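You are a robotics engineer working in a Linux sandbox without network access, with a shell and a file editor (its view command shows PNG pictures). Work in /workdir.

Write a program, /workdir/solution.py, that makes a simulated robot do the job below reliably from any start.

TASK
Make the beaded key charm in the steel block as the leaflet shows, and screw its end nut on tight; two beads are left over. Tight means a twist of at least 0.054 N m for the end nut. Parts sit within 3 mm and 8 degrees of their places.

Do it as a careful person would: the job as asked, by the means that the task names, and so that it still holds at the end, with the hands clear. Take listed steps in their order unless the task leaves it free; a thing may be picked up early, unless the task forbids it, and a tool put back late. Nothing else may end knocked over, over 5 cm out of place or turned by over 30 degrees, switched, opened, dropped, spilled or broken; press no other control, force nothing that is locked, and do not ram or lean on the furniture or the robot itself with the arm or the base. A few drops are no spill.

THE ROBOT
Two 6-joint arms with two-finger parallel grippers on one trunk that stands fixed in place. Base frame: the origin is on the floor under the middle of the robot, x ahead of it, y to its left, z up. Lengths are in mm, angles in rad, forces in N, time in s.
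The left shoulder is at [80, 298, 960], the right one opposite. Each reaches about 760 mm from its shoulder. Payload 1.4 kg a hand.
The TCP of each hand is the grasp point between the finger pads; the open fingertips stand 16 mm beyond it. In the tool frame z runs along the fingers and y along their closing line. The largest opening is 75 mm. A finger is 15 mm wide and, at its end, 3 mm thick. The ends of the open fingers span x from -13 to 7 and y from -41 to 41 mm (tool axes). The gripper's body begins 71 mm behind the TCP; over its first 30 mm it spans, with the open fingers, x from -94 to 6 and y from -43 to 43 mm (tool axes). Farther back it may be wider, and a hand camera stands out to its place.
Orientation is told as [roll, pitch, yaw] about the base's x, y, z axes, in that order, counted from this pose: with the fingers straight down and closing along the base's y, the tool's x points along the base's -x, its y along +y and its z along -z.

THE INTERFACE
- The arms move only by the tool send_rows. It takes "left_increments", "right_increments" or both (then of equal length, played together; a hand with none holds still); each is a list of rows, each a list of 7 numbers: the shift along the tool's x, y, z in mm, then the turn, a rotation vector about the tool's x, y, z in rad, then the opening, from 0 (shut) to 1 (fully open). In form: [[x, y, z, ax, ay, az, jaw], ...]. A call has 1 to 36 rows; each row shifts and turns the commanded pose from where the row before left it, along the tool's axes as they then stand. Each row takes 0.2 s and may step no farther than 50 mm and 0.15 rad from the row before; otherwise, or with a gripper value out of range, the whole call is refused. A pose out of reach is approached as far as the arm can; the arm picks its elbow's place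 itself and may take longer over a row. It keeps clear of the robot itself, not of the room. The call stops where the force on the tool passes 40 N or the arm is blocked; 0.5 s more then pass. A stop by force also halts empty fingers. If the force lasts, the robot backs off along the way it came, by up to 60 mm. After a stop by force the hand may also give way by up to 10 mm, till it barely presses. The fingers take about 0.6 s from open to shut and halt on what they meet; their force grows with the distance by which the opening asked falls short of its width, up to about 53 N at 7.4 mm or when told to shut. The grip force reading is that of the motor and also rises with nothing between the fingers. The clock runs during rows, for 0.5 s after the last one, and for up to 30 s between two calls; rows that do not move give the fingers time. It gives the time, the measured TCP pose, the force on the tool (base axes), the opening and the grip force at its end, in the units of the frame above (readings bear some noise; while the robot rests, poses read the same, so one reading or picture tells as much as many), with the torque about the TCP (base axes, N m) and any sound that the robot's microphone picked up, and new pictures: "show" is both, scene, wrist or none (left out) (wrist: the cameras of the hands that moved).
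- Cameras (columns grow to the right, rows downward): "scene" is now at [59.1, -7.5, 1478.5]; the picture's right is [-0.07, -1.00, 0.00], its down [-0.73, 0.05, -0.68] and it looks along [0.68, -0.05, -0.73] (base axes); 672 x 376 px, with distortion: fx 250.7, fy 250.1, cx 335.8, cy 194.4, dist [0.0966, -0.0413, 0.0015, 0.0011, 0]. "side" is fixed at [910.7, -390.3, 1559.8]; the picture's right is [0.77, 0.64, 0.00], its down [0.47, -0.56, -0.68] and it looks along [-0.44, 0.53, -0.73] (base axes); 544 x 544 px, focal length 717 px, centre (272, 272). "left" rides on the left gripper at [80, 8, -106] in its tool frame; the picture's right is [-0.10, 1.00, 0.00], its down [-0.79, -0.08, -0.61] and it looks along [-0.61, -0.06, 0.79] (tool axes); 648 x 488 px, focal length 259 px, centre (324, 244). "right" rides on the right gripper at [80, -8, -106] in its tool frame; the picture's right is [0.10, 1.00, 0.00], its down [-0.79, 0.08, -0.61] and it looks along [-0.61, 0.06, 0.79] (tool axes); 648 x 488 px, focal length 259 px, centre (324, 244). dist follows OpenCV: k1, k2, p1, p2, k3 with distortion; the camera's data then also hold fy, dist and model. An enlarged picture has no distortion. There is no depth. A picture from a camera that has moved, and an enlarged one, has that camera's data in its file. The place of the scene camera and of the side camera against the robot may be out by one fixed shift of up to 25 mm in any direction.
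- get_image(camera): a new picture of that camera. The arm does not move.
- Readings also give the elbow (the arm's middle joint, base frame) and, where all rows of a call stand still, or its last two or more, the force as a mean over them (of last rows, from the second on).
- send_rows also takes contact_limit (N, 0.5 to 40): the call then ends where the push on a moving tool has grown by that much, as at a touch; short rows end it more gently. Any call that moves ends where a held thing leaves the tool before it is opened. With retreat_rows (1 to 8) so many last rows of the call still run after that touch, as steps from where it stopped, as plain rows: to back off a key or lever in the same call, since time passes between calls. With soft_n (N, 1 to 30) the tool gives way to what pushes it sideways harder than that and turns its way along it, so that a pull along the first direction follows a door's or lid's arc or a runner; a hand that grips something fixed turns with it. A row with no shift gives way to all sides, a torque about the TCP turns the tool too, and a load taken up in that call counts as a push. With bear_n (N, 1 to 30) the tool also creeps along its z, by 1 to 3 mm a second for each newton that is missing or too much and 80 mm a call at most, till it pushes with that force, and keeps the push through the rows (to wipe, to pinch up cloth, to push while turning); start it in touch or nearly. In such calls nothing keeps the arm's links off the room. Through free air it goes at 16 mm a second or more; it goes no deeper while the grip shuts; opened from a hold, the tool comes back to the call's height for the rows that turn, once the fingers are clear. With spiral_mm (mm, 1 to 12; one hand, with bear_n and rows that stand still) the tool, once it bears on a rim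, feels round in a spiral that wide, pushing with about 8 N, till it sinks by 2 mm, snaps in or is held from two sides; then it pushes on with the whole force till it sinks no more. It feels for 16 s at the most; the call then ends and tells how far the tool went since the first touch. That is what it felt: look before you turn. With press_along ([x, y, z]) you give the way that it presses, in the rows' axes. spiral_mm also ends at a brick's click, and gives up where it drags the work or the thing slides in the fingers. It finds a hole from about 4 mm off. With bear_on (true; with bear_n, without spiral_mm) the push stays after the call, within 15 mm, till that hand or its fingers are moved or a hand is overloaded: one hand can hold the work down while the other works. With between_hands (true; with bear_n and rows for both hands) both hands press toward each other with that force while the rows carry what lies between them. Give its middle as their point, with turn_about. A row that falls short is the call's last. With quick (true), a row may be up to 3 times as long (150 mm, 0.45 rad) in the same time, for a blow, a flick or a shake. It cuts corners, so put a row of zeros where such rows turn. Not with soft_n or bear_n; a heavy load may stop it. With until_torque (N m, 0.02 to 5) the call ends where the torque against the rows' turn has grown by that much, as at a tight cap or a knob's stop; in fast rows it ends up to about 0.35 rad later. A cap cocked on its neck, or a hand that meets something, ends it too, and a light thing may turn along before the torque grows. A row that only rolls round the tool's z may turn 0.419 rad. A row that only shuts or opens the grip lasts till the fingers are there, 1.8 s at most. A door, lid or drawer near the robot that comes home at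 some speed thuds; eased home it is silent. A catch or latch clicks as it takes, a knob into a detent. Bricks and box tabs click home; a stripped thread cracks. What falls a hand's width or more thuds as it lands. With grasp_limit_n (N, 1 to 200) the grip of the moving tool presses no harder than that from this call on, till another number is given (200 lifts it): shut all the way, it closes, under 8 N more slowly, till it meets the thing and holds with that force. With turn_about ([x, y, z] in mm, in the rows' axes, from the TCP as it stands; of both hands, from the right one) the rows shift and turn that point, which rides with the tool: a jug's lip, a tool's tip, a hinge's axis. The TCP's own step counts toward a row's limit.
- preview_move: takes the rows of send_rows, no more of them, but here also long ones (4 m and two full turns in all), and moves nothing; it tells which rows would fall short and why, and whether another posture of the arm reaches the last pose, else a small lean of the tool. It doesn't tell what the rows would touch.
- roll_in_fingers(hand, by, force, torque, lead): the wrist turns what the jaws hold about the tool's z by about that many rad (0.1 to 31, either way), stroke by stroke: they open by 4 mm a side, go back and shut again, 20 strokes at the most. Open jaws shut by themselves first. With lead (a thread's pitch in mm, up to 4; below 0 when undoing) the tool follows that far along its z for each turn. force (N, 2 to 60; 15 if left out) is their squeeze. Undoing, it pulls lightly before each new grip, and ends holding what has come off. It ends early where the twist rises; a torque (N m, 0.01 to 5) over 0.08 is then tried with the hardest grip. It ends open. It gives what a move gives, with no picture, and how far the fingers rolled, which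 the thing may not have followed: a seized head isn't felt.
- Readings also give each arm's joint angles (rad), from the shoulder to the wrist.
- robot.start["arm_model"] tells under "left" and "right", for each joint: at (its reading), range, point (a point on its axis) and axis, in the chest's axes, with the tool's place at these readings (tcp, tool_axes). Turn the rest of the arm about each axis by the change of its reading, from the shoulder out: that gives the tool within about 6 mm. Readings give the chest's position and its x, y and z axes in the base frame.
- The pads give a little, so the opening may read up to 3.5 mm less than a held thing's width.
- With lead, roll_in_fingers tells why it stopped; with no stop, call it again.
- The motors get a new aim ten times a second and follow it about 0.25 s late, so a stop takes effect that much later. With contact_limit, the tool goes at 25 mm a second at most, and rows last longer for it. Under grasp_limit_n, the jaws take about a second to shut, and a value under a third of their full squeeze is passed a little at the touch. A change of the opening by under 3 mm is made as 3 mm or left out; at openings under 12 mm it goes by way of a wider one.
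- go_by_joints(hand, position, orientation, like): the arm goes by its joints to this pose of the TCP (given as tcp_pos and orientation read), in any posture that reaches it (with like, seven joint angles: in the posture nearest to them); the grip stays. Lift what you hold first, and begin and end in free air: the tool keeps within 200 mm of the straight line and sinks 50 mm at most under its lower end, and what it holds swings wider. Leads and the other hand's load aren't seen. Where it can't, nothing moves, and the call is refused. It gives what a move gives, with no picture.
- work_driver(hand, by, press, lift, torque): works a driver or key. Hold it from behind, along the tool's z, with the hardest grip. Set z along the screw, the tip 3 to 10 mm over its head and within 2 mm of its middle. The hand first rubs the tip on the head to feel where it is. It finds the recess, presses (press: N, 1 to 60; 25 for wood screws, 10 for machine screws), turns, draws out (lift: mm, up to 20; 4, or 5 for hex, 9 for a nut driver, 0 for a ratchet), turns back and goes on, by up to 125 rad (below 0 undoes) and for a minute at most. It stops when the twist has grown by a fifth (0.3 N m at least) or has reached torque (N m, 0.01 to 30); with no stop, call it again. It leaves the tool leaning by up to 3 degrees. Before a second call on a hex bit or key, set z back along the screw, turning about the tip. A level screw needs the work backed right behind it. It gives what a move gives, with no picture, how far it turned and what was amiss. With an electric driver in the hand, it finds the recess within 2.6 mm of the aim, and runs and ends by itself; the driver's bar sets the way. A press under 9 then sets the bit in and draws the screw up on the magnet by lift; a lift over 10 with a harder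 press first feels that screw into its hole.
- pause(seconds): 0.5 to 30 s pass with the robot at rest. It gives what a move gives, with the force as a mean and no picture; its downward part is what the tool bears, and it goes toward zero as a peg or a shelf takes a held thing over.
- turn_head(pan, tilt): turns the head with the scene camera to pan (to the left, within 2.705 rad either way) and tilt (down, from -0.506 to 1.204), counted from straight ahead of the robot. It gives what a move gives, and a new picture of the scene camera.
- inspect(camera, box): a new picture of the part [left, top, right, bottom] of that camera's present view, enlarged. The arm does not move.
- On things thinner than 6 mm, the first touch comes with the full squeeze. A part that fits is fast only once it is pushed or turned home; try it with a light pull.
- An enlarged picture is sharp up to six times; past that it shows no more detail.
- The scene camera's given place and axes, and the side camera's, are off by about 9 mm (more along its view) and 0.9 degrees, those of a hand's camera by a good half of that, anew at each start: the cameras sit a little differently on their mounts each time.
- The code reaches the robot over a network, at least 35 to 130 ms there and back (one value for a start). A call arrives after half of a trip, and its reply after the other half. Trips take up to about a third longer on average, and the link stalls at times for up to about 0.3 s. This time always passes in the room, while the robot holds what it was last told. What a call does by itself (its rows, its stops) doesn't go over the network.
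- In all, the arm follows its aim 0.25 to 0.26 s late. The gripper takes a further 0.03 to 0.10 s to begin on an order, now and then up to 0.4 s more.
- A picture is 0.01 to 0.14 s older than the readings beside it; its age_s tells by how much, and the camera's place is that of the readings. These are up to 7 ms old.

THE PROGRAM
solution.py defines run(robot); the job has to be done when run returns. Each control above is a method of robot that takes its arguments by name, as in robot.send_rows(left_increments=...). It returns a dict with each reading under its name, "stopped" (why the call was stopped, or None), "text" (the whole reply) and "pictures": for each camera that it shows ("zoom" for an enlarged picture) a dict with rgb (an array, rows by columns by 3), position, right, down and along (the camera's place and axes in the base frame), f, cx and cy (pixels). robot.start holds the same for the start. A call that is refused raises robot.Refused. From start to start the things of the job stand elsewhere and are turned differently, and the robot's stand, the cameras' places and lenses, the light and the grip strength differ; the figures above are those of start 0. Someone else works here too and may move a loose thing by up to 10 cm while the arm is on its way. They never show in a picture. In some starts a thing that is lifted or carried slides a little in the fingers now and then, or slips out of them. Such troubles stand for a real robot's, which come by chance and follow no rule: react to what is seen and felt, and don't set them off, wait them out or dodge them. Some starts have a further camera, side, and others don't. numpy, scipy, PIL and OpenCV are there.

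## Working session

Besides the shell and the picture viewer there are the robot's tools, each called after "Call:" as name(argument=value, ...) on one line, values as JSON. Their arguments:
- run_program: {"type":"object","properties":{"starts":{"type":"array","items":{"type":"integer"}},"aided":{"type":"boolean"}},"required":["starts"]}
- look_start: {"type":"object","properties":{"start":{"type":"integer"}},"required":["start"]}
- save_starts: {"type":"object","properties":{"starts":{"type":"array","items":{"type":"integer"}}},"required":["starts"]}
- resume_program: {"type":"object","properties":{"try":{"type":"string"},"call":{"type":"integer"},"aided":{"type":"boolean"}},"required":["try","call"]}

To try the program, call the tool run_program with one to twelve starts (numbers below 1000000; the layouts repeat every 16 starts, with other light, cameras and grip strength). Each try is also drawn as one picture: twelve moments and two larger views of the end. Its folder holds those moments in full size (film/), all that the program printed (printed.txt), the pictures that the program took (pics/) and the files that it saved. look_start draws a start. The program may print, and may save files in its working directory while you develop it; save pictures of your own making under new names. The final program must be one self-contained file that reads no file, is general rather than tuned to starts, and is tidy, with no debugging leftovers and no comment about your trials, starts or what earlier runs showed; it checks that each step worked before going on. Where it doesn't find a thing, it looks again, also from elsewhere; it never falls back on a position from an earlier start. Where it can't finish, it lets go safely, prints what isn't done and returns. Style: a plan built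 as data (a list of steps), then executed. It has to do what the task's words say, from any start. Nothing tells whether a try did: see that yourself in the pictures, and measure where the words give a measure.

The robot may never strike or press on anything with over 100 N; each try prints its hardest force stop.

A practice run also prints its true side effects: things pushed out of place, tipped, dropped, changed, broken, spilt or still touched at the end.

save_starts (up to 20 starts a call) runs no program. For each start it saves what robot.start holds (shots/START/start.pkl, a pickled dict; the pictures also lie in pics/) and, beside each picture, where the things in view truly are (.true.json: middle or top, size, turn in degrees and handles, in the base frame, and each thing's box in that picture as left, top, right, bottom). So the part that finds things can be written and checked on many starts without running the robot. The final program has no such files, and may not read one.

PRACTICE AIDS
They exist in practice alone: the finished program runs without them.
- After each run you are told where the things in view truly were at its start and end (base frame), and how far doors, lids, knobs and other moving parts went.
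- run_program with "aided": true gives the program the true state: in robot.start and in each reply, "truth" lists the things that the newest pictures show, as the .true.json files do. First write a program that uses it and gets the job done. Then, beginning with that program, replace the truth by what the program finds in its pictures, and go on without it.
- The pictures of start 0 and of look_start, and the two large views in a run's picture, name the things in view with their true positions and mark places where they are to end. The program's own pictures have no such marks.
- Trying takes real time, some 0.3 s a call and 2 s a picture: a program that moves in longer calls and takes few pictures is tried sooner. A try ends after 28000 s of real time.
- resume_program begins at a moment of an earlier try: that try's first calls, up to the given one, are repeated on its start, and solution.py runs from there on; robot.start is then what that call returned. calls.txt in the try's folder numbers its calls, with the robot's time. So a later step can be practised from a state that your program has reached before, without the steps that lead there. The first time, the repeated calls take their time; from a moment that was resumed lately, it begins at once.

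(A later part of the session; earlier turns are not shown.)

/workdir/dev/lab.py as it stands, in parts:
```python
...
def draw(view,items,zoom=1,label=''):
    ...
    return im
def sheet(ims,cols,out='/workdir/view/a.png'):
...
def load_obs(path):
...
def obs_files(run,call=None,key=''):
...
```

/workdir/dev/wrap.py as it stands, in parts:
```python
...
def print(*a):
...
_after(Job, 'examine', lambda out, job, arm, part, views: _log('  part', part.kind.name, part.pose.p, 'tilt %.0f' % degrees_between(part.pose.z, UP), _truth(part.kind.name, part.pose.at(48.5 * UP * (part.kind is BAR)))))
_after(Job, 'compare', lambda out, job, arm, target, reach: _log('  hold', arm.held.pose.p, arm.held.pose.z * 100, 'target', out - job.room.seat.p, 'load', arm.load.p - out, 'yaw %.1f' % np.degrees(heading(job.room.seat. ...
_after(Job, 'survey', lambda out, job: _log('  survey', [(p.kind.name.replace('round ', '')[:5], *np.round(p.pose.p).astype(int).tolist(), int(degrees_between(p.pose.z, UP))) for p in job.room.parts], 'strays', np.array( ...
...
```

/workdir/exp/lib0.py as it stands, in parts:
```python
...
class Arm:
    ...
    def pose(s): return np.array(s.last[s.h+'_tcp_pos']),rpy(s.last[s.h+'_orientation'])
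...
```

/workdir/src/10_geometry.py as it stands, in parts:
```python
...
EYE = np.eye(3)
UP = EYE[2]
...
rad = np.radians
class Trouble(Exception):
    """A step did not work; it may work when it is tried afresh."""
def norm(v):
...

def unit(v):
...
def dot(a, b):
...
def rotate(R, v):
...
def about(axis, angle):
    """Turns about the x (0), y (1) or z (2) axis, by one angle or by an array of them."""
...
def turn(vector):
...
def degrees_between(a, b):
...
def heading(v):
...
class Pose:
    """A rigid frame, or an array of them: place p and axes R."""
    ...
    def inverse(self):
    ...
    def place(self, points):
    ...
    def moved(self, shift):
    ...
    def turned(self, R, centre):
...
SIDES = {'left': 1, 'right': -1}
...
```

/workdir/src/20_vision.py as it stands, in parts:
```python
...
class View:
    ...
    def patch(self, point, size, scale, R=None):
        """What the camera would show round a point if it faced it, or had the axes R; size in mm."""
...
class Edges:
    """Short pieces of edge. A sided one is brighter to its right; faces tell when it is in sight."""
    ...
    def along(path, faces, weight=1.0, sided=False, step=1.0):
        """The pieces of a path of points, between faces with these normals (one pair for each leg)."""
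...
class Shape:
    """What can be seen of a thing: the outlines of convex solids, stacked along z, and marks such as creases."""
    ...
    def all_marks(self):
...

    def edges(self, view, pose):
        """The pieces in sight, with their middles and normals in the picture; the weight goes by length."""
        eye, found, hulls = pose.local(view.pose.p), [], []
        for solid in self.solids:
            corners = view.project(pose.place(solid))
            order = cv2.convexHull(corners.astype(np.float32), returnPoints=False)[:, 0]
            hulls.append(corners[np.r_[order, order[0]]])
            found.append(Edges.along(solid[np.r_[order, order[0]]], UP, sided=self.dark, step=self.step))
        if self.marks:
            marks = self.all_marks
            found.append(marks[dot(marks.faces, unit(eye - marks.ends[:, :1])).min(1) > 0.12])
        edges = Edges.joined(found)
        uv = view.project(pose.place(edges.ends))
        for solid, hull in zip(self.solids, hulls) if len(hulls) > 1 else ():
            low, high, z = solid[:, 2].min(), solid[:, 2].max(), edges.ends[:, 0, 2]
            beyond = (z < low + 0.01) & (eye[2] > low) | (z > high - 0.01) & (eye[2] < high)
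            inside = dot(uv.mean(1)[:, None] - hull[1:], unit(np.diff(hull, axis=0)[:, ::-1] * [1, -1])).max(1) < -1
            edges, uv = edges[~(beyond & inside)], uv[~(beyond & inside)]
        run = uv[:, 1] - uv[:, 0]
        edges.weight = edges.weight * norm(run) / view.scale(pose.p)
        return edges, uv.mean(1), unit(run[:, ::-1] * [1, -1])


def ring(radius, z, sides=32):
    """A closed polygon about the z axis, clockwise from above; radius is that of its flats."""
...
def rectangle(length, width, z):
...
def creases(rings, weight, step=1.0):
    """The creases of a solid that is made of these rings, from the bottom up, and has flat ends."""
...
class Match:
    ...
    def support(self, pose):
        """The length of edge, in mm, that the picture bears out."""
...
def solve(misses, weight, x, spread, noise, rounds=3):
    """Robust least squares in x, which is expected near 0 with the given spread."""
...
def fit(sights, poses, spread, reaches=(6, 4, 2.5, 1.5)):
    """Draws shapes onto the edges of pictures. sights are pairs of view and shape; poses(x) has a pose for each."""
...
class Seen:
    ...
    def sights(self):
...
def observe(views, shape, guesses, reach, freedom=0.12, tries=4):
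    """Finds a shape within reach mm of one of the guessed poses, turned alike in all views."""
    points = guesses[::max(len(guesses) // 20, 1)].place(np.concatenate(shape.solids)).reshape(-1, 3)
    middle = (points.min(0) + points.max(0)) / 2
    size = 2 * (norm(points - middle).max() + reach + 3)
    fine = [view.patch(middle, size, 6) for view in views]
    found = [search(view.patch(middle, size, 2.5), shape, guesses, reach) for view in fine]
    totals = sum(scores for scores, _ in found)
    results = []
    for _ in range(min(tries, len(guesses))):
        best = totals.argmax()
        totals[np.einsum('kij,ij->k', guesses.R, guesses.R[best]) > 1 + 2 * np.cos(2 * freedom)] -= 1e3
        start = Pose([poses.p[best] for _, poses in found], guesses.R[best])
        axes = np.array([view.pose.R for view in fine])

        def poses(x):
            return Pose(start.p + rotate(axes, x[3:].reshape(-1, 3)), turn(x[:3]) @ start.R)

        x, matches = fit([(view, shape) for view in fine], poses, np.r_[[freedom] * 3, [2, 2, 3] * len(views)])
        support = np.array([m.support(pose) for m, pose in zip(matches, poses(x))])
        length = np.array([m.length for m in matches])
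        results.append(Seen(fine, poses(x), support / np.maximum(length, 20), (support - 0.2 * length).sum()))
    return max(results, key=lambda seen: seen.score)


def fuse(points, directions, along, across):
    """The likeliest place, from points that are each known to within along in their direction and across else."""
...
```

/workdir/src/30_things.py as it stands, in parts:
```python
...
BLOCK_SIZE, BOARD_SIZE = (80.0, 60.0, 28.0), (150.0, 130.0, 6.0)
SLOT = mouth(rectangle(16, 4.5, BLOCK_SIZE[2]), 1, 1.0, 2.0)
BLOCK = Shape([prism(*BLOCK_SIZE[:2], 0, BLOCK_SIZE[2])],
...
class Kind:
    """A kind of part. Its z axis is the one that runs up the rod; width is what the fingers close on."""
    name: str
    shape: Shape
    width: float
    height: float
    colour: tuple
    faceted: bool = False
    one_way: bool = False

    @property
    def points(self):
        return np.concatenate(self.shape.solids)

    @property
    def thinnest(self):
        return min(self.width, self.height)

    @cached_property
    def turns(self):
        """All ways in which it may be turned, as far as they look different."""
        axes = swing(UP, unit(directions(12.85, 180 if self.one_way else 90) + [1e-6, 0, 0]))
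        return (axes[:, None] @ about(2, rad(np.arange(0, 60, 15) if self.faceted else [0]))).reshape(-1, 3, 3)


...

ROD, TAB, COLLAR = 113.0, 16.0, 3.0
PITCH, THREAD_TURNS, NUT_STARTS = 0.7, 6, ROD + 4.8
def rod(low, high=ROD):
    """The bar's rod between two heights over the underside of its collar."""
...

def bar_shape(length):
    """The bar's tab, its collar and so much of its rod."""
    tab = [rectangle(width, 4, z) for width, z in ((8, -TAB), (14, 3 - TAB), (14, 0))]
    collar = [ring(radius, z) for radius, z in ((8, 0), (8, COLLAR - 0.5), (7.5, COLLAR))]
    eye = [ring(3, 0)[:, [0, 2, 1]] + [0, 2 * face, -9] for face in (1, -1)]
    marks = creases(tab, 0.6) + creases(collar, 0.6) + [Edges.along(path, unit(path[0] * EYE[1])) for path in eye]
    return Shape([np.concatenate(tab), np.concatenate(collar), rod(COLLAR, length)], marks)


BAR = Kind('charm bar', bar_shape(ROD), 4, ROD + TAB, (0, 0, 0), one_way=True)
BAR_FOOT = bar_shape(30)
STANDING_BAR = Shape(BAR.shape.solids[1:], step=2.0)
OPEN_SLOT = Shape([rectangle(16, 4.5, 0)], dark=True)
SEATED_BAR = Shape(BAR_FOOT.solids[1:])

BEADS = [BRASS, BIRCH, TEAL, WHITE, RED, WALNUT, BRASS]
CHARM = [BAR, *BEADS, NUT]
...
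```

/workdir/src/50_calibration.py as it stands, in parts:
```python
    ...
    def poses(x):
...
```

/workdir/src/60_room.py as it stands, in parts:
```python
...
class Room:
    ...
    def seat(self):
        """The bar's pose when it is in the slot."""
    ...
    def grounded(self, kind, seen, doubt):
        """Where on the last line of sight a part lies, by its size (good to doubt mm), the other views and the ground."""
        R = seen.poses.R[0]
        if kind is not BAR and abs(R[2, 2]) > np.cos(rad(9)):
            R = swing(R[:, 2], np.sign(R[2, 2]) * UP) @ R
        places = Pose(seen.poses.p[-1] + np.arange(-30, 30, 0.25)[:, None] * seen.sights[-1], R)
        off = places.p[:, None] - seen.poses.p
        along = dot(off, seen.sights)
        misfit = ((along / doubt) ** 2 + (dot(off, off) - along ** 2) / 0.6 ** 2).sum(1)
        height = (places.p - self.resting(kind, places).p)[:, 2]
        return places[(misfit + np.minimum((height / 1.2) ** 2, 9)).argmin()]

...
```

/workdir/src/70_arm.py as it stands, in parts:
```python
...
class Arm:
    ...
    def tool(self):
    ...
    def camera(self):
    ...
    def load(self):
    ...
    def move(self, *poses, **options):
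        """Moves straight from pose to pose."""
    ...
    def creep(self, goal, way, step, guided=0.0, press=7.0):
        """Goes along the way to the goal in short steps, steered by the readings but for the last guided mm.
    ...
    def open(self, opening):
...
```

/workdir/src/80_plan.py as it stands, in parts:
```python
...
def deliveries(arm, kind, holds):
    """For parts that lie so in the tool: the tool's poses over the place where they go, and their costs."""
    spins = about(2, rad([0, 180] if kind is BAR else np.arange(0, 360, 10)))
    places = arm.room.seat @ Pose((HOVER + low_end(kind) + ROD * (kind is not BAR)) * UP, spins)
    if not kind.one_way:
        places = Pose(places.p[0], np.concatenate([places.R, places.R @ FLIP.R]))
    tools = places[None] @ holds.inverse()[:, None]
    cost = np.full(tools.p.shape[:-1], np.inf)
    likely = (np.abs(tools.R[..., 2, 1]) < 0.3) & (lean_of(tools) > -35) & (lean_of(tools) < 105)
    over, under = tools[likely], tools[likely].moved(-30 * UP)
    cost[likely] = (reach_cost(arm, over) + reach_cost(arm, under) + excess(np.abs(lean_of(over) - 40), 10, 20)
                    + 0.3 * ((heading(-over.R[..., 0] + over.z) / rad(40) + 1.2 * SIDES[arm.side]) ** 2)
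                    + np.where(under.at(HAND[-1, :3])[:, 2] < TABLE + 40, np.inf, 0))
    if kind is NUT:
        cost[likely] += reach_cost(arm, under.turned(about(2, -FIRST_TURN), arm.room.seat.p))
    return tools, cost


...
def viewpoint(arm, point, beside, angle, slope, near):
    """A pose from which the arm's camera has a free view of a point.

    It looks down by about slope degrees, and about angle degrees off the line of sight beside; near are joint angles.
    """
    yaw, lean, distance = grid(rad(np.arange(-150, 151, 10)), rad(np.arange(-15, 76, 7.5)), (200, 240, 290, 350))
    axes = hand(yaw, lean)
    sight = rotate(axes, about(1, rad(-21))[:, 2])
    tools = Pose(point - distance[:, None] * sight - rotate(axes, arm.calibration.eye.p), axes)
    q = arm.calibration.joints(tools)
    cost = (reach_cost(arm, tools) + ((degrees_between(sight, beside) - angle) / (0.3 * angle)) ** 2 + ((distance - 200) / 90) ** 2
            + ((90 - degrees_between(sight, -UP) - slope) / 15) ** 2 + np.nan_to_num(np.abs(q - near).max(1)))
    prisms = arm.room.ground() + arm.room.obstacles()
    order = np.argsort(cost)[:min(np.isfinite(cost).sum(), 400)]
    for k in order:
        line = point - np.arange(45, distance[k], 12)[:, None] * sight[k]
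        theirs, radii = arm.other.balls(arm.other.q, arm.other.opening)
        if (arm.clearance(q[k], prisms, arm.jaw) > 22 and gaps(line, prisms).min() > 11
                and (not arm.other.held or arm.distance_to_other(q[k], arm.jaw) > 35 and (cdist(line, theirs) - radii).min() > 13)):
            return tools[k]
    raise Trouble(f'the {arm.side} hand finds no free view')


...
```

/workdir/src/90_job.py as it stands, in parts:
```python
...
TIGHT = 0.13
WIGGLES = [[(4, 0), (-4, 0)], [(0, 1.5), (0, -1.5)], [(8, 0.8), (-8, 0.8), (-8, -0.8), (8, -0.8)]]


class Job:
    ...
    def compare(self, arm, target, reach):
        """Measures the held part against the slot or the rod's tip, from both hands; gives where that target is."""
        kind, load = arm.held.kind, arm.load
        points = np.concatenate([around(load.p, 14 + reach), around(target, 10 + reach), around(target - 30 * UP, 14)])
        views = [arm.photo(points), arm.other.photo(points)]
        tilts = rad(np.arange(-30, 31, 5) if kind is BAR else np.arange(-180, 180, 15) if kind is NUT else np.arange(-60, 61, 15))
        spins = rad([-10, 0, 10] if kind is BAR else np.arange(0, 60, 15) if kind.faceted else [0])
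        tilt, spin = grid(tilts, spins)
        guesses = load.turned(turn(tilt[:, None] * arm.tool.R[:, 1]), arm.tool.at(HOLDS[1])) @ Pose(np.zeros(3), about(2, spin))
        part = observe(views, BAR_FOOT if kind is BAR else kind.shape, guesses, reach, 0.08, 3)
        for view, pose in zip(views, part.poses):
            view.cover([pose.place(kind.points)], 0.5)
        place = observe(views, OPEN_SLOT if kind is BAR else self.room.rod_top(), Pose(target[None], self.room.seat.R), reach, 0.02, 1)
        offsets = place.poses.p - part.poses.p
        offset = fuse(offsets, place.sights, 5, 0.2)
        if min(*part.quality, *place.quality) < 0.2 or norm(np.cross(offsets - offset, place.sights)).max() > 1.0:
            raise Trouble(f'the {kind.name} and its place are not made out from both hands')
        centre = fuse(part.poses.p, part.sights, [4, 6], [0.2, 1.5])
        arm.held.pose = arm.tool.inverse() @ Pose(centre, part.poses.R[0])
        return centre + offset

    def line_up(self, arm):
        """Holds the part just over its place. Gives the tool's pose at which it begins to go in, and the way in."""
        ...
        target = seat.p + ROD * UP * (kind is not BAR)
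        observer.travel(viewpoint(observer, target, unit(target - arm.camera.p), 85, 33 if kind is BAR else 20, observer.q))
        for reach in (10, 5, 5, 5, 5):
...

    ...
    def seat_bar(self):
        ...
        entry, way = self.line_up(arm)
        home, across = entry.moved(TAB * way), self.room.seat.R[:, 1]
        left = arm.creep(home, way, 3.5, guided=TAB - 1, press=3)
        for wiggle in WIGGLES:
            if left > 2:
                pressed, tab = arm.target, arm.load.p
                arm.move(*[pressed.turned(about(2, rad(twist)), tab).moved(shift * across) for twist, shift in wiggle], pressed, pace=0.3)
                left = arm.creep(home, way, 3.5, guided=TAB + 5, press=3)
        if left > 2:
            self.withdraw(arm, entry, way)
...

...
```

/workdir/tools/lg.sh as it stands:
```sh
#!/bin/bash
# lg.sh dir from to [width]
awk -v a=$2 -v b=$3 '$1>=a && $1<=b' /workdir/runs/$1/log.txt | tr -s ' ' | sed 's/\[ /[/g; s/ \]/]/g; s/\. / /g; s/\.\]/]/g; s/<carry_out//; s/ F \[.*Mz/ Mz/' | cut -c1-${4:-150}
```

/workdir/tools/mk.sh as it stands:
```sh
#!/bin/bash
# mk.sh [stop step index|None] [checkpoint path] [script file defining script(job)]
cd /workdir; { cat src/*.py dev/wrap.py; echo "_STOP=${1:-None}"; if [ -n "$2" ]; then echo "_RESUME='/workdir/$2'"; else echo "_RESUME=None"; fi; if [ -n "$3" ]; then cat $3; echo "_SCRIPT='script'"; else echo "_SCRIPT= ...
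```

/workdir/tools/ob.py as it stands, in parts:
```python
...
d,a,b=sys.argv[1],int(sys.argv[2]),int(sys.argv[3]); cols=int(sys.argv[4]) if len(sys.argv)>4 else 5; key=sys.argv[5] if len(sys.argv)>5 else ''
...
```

View /workdir/view/a.png

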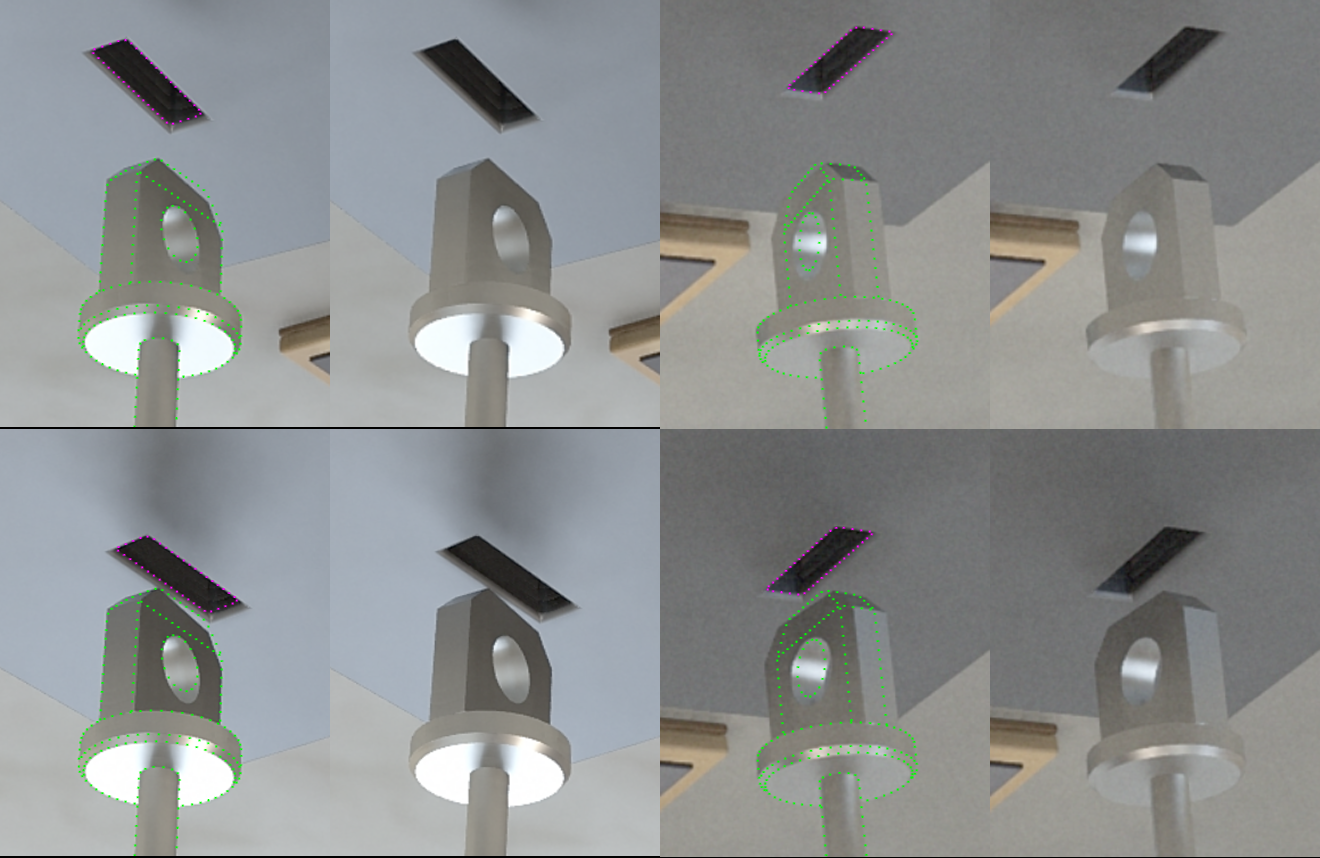

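```bash
cd /workdir; python - <<'EOF'
p='src/20_vision.py'; s=open(p).read()
s=s.replace('''    def edges(self, view, pose):''','''    @cached_property
    def points(self):
        return np.concatenate(self.solids or [self.all_marks.ends[:, 0]])

    def edges(self, view, pose):''')
s=s.replace(".place(np.concatenate(shape.solids))",".place(shape.points)")
open(p,'w').write(s)
p='src/30_things.py'; s=open(p).read()
s=s.replace("        return np.concatenate(self.shape.solids)","        return self.shape.points")
open(p,'w').write(s)
EOF
cat > /tmp/t4.py <<'EOF'
exec(open('/workdir/dev/lab.py').read())
from scipy.optimize import minimize
def bshape(W,T,tip,ch,er,ez,H,cr,ct):
    tab=[rectangle(w,T,z) for w,z in ((tip,-H),(W,ch-H),(W,0))]; col=[ring(r,z) for r,z in ((cr,0),(cr,ct-.6),(cr-.6,ct))]
    eye=[ring(er,0)[:,[0,2,1]]+[0,T/2*f,ez] for f in (1,-1)]
    cre=[Edges.along([(x*W/2,y*T/2,0),(x*W/2,y*T/2,ch-H),(x*tip/2,y*T/2,-H)],np.array([(x,0,0),(0,y,0)],float)) for x in (1,-1) for y in (1,-1)]
    return Shape([np.concatenate(tab),np.concatenate(col),rod(ct,30)],cre+creases(col,.6)+[Edges.along(p,unit(p[0]*EYE[1])) for p in eye])
def sshape(L,W,c):
    out=[]
    for grow,z,sg in ((0,-c,-1),(2*c,0,1)):
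        path=rectangle(L+grow,W+grow,z); n=unit(np.cross(UP,np.diff(path,axis=0)))
        out.append(Edges.along(path,np.stack([sg*n,sg*n],1),1.,True,.5))
    return Shape([],out)
O=[]; S=[]
for c in (45,50):
    F=obs_files('023_start0',c); v,s,g,r,a,k=load_obs(F[0]); O.append(observe(v,s,g,r,*a,**k)); v,s,g,r,a,k=load_obs(F[1]); S.append(observe(v,s,g,r,*a,**k))
def tune(mk,x0,OO,step,free):
    def sc(x,show=False):
        sh=mk(*x); tot=0
        for seen in OO:
            ax=np.array([v.pose.R for v in seen.views]); st=seen.poses
            P=lambda x:Pose(st.p+rotate(ax,x[3:].reshape(-1,3)),turn(x[:3])@st.R)
            y,M=fit([(v,sh) for v in seen.views],P,np.r_[[free]*3,[2,2,.7]*2],(5,3,2,1.5)); q=[m.support(p)/m.length for m,p in zip(M,P(y))]; tot+=sum(q)
            if show: print(np.array(q),np.degrees(heading(P(y).R[0][:,0])),P(y).p-st.p)
        return tot
    x=np.array(x0,float); b=sc(x)
    for st in (step,step,step/2,step/2):
        for i in range(len(x)):
            for d in (st,-st):
                while True:
                    y=x.copy(); y[i]+=d; c=sc(y)
                    if c>b+1e-3: x,b=y,c
                    else: break
    print(x,b); sc(x,True)
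tune(bshape,[14,4,8,3,3,-9,16,8,3],O,.3,.08); tune(bshape,[15,4,10,2.5,3,-9,16,8,3],O,.3,.08)
tune(sshape,[15,4.4,.6],S,.2,.01)
EOF
python /tmp/t4.py
```

```text
[16.1   4.    8.45  3.45  3.6  -8.4  16.    8.    3.  ] 2.456568537031819
[0.67 0.52] 89.69764276747425 [[-0.09 -0.09  0.08]
 [-0.13  0.12  0.08]]
[0.72 0.54] 82.5048310609512 [[-0.04 -0.    0.03]
 [-0.2   0.2   0.1 ]]
[16.2   4.    9.85  3.1   3.6  -8.4  15.55  8.    3.  ] 2.5474223413500336
[0.71 0.54] 89.74291598422752 [[ 0.04  0.13 -0.03]
 [-0.2   0.22  0.09]]
[0.74 0.57] 82.50055063902278 [[ 0.17  0.24 -0.1 ]
 [-0.15  0.11  0.06]]
[14.8  4.6  0.6] 2.720582696930656
[0.77 0.71] 90.04180629605153 [[ 0.43 -0.25  0.23]
 [ 0.53  0.2   0.1 ]]
[0.56 0.69] 89.95304403920025 [[ 0.46 -0.23  0.19]
 [ 0.52  0.21  0.11]]
```

```bash
cd /workdir; sed -i '/^tune(/d' /tmp/t4.py; cat >> /tmp/t4.py <<'EOF'
tune(sshape,[16.8,4.4,.6],S,.2,.01); tune(sshape,[16.4,4.8,.8],S,.2,.01)
ims=[]; b=bshape(16,4,10,3,3.6,-8.3,15.6,8,3); sl=sshape(16.6,4.6,.6)
for seen,slot in zip(O,S):
    V=seen.views; s1=observe(V,b,seen.poses[0]@Pose(np.zeros(3),about(2,rad([-12,-8,-4,0,4,8]))),5,.03,3); s2=observe(slot.views,sl,slot.poses[:1],4,.01,1); print(s1.quality,s2.quality,np.degrees(heading(s1.poses.R[0][:,0])),[np.degrees(heading(x)) for x in s1.sights])
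    for i in (0,1):
        p=V[i].patch(s1.poses.p[i]-12*UP,(30,40),12); p.rgb=255*(p.rgb/255)**.6; ims.append(draw(p,[(b,s1.poses[i]),(sl,s2.poses[i])],330/p.free.shape[1]))
sheet(ims,4)
EOF
python /tmp/t4.py
```

```text
[16.6  4.7  0.4] 2.9666610342286206
[0.83 0.75] 90.11368404494822 [[ 0.12  0.24  0.39]
 [ 0.18 -0.15  0.24]]
[0.67 0.72] 90.06297802666346 [[ 0.03  0.24  0.47]
 [ 0.17 -0.12  0.26]]
[16.6  4.7  0.3] 2.9866690105064206
[0.82 0.77] 90.1102258323776 [[ 0.08  0.21  0.34]
 [ 0.15 -0.14  0.17]]
[0.67 0.73] 90.07599899418092 [[ 0.    0.22  0.4 ]
 [ 0.15 -0.12  0.18]]
[0.68 0.53] [0.73 0.78] 89.73378399061244 [np.float64(56.98919957331896), np.float64(-60.875165093204586)]
[0.72 0.55] [0.68 0.71] 82.72563902787405 [np.float64(49.73737770380717), np.float64(-60.24005032385868)]
```

View /workdir/view/a.png

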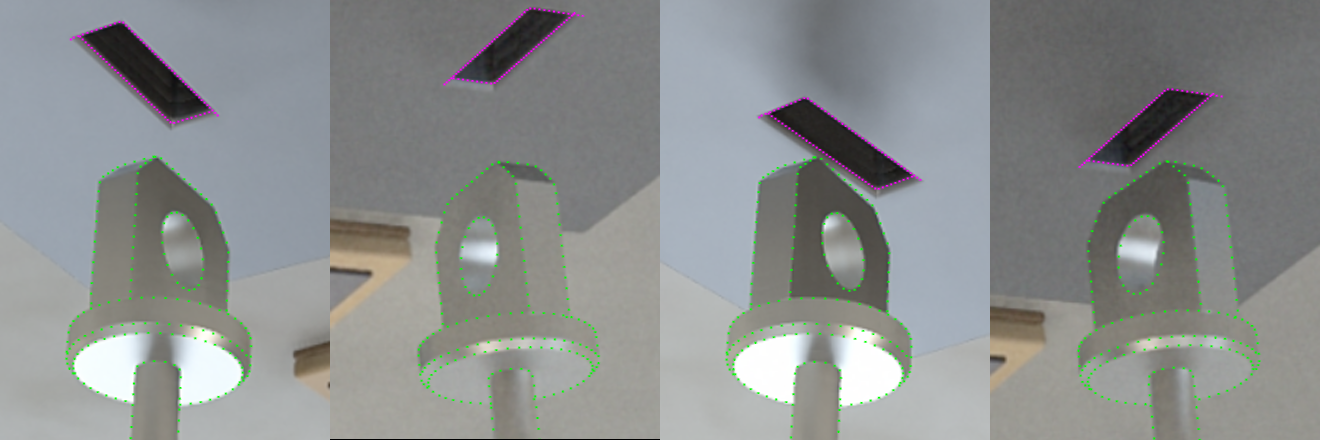

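```bash
cd /workdir; python - <<'EOF'
p='src/30_things.py'; s=open(p).read()
i=s.index('def bar_shape'); j=s.index('BAR = Kind(')
s=s[:i]+'''def bar_shape(length):
    """The bar's tab with its eye, its collar and so much of its rod."""
    tab = np.array([rectangle(width, 4, z) for width, z in ((10, -TAB), (16, 3 - TAB), (16, 0))])
    corners = [Edges.along(tab[:, k], np.sign(tab[0, k]) * EYE[:2]) for k in range(4)]
    eye = [Edges.along(ring(3.6, 2 * face)[:, [0, 2, 1]] - 8.3 * UP, face * EYE[1]) for face in (1, -1)]
    collar = [ring(radius, z) for radius, z in ((8, 0), (8, COLLAR - 0.6), (7.4, COLLAR))]
    return Shape([np.concatenate(tab), np.concatenate(collar), rod(COLLAR, length)], corners + eye + creases(collar, 0.6))


def slot_rim(chamfer, facing):
    """The inner (facing -1) or outer (1) rim of the slot's mouth; it bounds the dark on the far or the near side."""
    path = rectangle(16.6 + 2 * chamfer, 4.7 + 2 * chamfer, chamfer - 0.4)
    return Edges.along(path, facing * unit(np.cross(UP, np.diff(path, axis=0)))[:, None], 1.0, True, 0.5)


'''+s[j:]
s=s.replace("OPEN_SLOT = Shape([rectangle(16, 4.5, 0)], dark=True)","OPEN_SLOT = Shape([], [slot_rim(0, -1), slot_rim(0.4, 1)])").replace("113.0, 16.0, 3.0","113.0, 15.7, 3.0")
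s=s.replace("rectangle(16, 4.5, BLOCK_SIZE[2])","rectangle(17, 5, BLOCK_SIZE[2])")
open(p,'w').write(s)
p='src/60_room.py'; s=open(p).read()
s=s.replace("(dot(off, off) - along ** 2) / 0.6 ** 2","dot(off, off) - along ** 2")
open(p,'w').write(s)
p='src/80_plan.py'; s=open(p).read()
s=s.replace("1.2 * SIDES[arm.side]","1.6 * SIDES[arm.side]").replace("- angle) / (0.3 * angle)) ** 2","- angle) / 11) ** 2")
open(p,'w').write(s)
p='src/90_job.py'; s=open(p).read()
s=s.replace('''        offsets = place.poses.p - part.poses.p
        offset = fuse(offsets, place.sights, 5, 0.2)
        if min(*part.quality, *place.quality) < 0.2 or norm(np.cross(offsets - offset, place.sights)).max() > 1.0:
            raise Trouble(f'the {kind.name} and its place are not made out from both hands')
        centre = fuse(part.poses.p, part.sights, [4, 6], [0.2, 1.5])
        arm.held.pose = arm.tool.inverse() @ Pose(centre, part.poses.R[0])
        return centre + offset
''','''        if min(*part.quality, *place.quality) < 0.2:
            raise Trouble(f'the {kind.name} and its place are not made out from both hands')
        centre = fuse(part.poses.p, part.sights, [4, 6], [0.2, 1.5])
        arm.held.pose = arm.tool.inverse() @ Pose(centre, part.poses.R[0])
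        places, heights = triangulate(place.poses.p - part.poses.p + centre, place.sights)
        return np.r_[places, np.median([*heights, target[2]])]
''')
s=s.replace("unit(target - arm.camera.p), 85, 33 if kind is BAR else 20, observer.q))","unit(target - arm.camera.p), *((80, 33) if kind is BAR else (128, 14)), observer.q))")
s=s.replace("spins = rad([-10, 0, 10] if kind is BAR","spins = rad([-12, -6, 0, 6, 12] if kind is BAR")
s=s.replace("WIGGLES = [[(4, 0), (-4, 0)], [(0, 1.5), (0, -1.5)], [(8, 0.8), (-8, 0.8), (-8, -0.8), (8, -0.8)]]\n","")
s=s.replace('''        home, across = entry.moved(TAB * way), self.room.seat.R[:, 1]
        left = arm.creep(home, way, 3.5, guided=TAB - 1, press=3)
        for wiggle in WIGGLES:
            if left > 2:
                pressed, tab = arm.target, arm.load.p
                arm.move(*[pressed.turned(about(2, rad(twist)), tab).moved(shift * across) for twist, shift in wiggle], pressed, pace=0.3)
                left = arm.creep(home, way, 3.5, guided=TAB + 5, press=3)
''','''        home = entry.moved(TAB * way)
        left = arm.creep(home, way, 3.5, guided=TAB - 1, press=3)
        for radius, twist in ((1.5, 2), (2.5, 4), (3, 7)):
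            if left > 2:
                angles = np.linspace(0, 4 * np.pi, 17)
                circling = arm.target.turned(about(2, rad(twist) * np.sin(1.5 * angles)), arm.load.p)
                arm.move(*circling.moved(radius * about(2, angles)[..., 0]), arm.target)
                left = arm.creep(home, way, 3.5, guided=TAB + 5, press=3)
''')
open(p,'w').write(s)
p='src/20_vision.py'; s=open(p).read()
s+='''

def triangulate(points, sights):
    """Where two lines of sight through these points cross as seen from above, and how high each is there."""
    ahead = np.linalg.solve(sights[:, :2].T * [1, -1], (points[1] - points[0])[:2])
    crossing = points + ahead[:, None] * sights
    return crossing[0, :2], crossing[:, 2]
'''
open(p,'w').write(s)
p='dev/wrap.py'; s=open(p).read()
s=s.replace("'yaw %.1f' % np.degrees(heading(job.room.seat.R.T @ arm.load.R[:, 0]))","'yaw %.1f' % np.degrees(heading(job.room.seat.R.T @ arm.load.R[:, 0])), 'apart %.0f' % degrees_between(out - arm.camera.p, out - arm.other.camera.p)")
open(p,'w').write(s)
EOF
tools/mk.sh
```

```text
(no output)
```

Call:
run_program(starts=[0], aided=true)

```text
start 0: the program ran to its end; ended at 759 s after 533 calls; force stops 0; side effects: none; picture: runs/024_start0/film.png
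truly, at the start (base frame, mm): charm bar middle [527.0, -72.0, 810.0], turned -90.0 degrees; brass spacer bead middle [572.0, 245.0, 745.0], turned -70.0 degrees; round birch bead middle [424.0, 258.0, 755.0], turned -161.0 degrees; teal faceted bead middle [459.0, -79.0, 754.0], turned 12.0 degrees; white disc bead middle [484.0, 171.0, 751.0], turned 65.0 degrees; round red bead middle [590.0, 339.0, 748.0], turned 45.0 degrees; walnut barrel bead middle [449.0, 294.0, 756.0], turned -85.0 degrees; brass spacer bead middle [504.0, -184.0, 751.0], turned -23.0 degrees; end nut middle [527.0, -29.0, 747.0], turned 108.0 degrees; bead board middle [484.0, 245.0, 743.0], turned -85.0 degrees; round blue bead middle [524.0, 196.0, 754.0], turned -85.0 degrees; slotted steel block middle [512.0, 68.0, 754.0], turned -90.0 degrees; yellow faceted bead middle [462.0, -114.0, 753.0], turned -90.0 degrees; bar board middle [492.0, -112.0, 748.0], turned -90.0 degrees
truly, at the end (base frame, mm): charm bar middle [512.0, 68.0, 817.0], turned -88.0 degrees; brass spacer bead middle [511.0, 68.0, 867.0], turned -69.0 degrees; round birch bead middle [512.0, 68.0, 790.0], turned -134.0 degrees; teal faceted bead middle [511.0, 68.0, 807.0], turned 12.0 degrees; white disc bead middle [512.0, 68.0, 821.0], turned 120.0 degrees; round red bead middle [512.0, 68.0, 835.0], turned -96.0 degrees; walnut barrel bead middle [512.0, 68.0, 852.0], turned -73.0 degrees; brass spacer bead middle [512.0, 68.0, 776.0], turned 97.0 degrees; end nut middle [512.0, 68.0, 881.0], turned 81.0 degrees; bead board middle [485.0, 244.0, 743.0], turned -85.0 degrees; round blue bead middle [525.0, 196.0, 754.0], turned -85.0 degrees
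[129] thread the round birch bead: the round birch bead does not go in its place
[169] thread the teal faceted bead: the teal faceted bead is not where it was seen
[533] The charm is made and its nut is tight.
```

```bash
cd /workdir; tools/lg.sh 024_start0 0 600 200 | grep -E "STEP|PRINT|hold \[.*target|STOPPED|END" | cut -c1-130; tools/lg.sh 024_start0 116 130 120 | grep -v obs
```

```text
 0 0 STEP measure the robot against the block and the boards cpu 0
 24 52 STEP stand the bar in the block cpu 8
 47 85 hold [23.5 0.1 48.8] [-50.3 0.9 -86.4] target [0.1 -0.5 1.3] load [-1.6 -1.6 27.1] yaw 0.0 apart 76
 59 95 STEP thread the brass spacer bead cpu 16
 75 120 hold [4.1 0.2 13.2] [-60.7 0.9 -79.5] target [-0.3 -1.4 110.8] load [-0.2 0.5 10.3] yaw 30.2 apart 126
 94 136 STEP thread the round birch bead cpu 17
 113 164 hold [-0.1 -0.6 12.3] [-51.9 1.5 -85.5] target [-1.3 -2 111.5] load [-3.8 -0.3 29.1] yaw -60.5 apart 130
 118 167 hold [-0.4 -0.6 12.6] [-57.2 3.9 -81.9] target [-1.2 -2.6 111.5] load [1.9 -1.8 16.7] yaw -59.9 apart 133
 123 169 hold [-0.3 -0.6 12.6] [-58.9 4.6 -80.7] target [-0.6 -3 111.5] load [-2.1 -2.1 12.6] yaw -59.8 apart 135
 129 175 PRINT thread the round birch bead: the round birch bead does not go in its place
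 133 178 hold [-0.1 -0.6 12.3] [-61.3 3.3 -78.9] target [0 -0.2 110.7] load [-6 3.8 23.8] yaw -59.9 apart 129
 138 180 hold [-0.1 -0.6 12.1] [-46.2 6.7 -88.4] target [-0.3 0 107.3] load [-0.5 0.3 19.3] yaw -60.4 apart 131
 141 182 hold [-0.1 -0.6 12.1] [-51.1 4.3 -85.8] target [-0.9 -1.4 104.1] load [0.7 2.3 21.9] yaw -60.8 apart 125
 158 196 STEP thread the teal faceted bead cpu 20
 169 213 PRINT thread the teal faceted bead: the teal faceted bead is not where it was seen
 193 245 hold [3.3 0.2 9.5] [-60.6 0.5 -79.6] target [-0.4 -2 111.1] load [-1.8 0 14.7] yaw -55.1 apart 130
 210 259 STEP thread the white disc bead cpu 32
 233 292 hold [3.9 -0.6 18.5] [-31.7 0.2 -94.8] target [-0.8 -2.5 110.6] load [-8.6 0.1 14] yaw -30.9 apart 131
 238 295 hold [4.2 -0.6 18] [-31.6 0.2 -94.9] target [-0 -0.6 109.3] load [-2.3 -3.2 16.2] yaw -31.8 apart 126
 242 297 hold [4.1 -0.7 18.2] [-31.6 0.2 -94.9] target [0.8 -0.2 107.6] load [-0.5 -0.9 16] yaw -31.7 apart 126
 253 306 STEP thread the round red bead cpu 33
 272 331 hold [3.4 -0.8 11.4] [-61.6 1.4 -78.7] target [-0.9 -1.7 109.7] load [-6 2.1 22.8] yaw 130.4 apart 129
 277 334 hold [3.7 -0.6 11.1] [-61.3 1.3 -79] target [3.6 1.8 111.5] load [-5.9 -3.7 8.4] yaw 129.6 apart 136
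 282 337 hold [3.3 -0.8 11.1] [-49.6 1.9 -86.8] target [-0.7 0.1 111] load [5.2 0.8 15] yaw 129.6 apart 139
 285 338 hold [3.2 -0.8 11.3] [-52 3.1 -85.3] target [-1.5 -1.6 108.2] load [1.4 1.4 17.1] yaw 131.3 apart 131
 296 348 STEP thread the walnut barrel bead cpu 35
 318 371 hold [-0.2 -0.6 10.9] [-50.6 0.7 -86.3] target [-1.3 -1.4 112.4] load [-1.9 -1.7 29.1] yaw -71.0 apart 133
 321 372 hold [-0.5 -0.6 11.4] [-50.7 0.8 -86.2] target [-1 -2.5 112.4] load [-0.8 0.2 19.9] yaw -71.1 apart 135
 332 381 STEP thread the brass spacer bead cpu 37
 350 400 hold [4.4 -0.7 14.4] [-50.7 0.7 -86.2] target [-1.3 -2.2 113] load [-8.2 2.8 15.4] yaw -70.1 apart 132
 355 403 hold [4.4 -0.7 14.3] [-50.6 0.7 -86.2] target [-1.1 -1.8 112.8] load [-0.2 -1.5 11.6] yaw -69.9 apart 132
 366 412 STEP start the end nut cpu 38
 391 446 hold [1.8 0.4 11.9] [-60.7 -0.6 -79.5] target [-0.1 -1.9 114.9] load [-2.5 4.5 10.9] yaw -119.9 apart 132
 396 449 hold [2.1 0.4 11.5] [-61.3 -0.9 -79] target [1.6 -4.1 116] load [-1.1 0.8 7.7] yaw -120.2 apart 134
 412 468 STEP screw the end nut tight cpu 42
 522 742 STOPPED stopped in row 6 (left hand): the torque grew by the amount asked; the commanded pose is now the measured one
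 528 750 STOPPED stopped in row 7 (left hand): the torque grew by the amount asked; the commanded pose is now the measured one
 532 755 STEP take the hands away cpu 43
 533 759 PRINT The charm is made and its nut is tight.
 533 759 END cpu 43
 116 167 l settle<line_up 1 at [495.2 73.6 906.8] yl -62 31 lag [-1.9 1.8 -0.8] [0.2 0.6 -0.2] o 19.3 15 Mz -0.07
 118 167 hold [-0.4 -0.6 12.6] [-57.2 3.9 -81.9] target [-1.2 -2.6 111.5] load [1.9 -1.8 16.7] yaw -59.9 apart 133
 119 168 l line_up<thread 1 at [495.3 74.4 901.2] yl -62 34 lag [-2.5 1 4.5] [-0.2 0.2 0.1] o 19.3 15 Mz 0.11
 120 168 l settle<line_up 1 at [493.9 74.5 901] yl -62 34 lag [-1.1 0.9 4.8] [-0.3 0.1 0.1] o 19.3 15 Mz 0.03
 121 169 l settle<line_up 1 at [491.5 73.2 902.4] yl -62 34 lag [1.2 2.2 3.4] [-0.1 0.2 0.1] o 19.3 15 Mz -0.07
 123 169 hold [-0.3 -0.6 12.6] [-58.9 4.6 -80.7] target [-0.6 -3 111.5] load [-2.1 -2.1 12.6] yaw -59.8 apart 135
 124 171 l creep<thread 1 at [495.4 73.6 901.1] yl -61 36 lag [-1.9 1.5 1.1] [0.5 0.8 -0.1] o 19.3 15 Mz 0.07
 125 171 l creep<thread 1 at [497.2 73.8 900.6] yl -61 36 lag [-3.7 1.4 -1.9] [0.7 1.1 -0.1] o 19.3 15 Mz 0.05
 126 172 l creep<thread 1 at [495.9 73.6 900.3] yl -61 36 lag [-2.4 1.7 -5.1] [0.8 1.4 -0] o 19.3 15 Mz 0.03
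 127 173 l creep<thread 1 at [495.4 74.3 899.8] yl -62 36 lag [-1.9 1.1 -8.1] [1 1.1 0.1] o 19.3 14 Mz 0.07
 128 174 l creep<thread 1 at [495.5 73.2 899.5] yl -62 36 lag [-2 2.3 -11.3] [0.8 1.3 0.1] o 19.3 15 Mz 0.00
 129 175 l withdraw<thread 1 at [487.3 77.1 917.1] yl -62 34 lag [6.1 -2.6 6.5] [-0.5 -1.7 0.1] o 19.3 15 Mz -0.01
 129 175 PRINT thread the round birch bead: the round birch bead does not go in its place
 129 175 CHECKPOINT holding
 130 176 l travel<line_up<thread 1 at [488.5 81.9 912.5] yl -62 35 lag [5.6 -3.1 4.5] [-0.7 -1.4 -0.3] o 19.3 14 Mz 0.00
```

```bash
cd /workdir; python tools/ob.py 024_start0 75 170 8 compare; python - <<'EOF'
from PIL import Image
im=Image.open('/workdir/view/a.png'); im.resize((im.width*2//3,im.height*2//3),Image.LANCZOS).save('/workdir/view/a.png')
EOF
```

```text
(no output)
```

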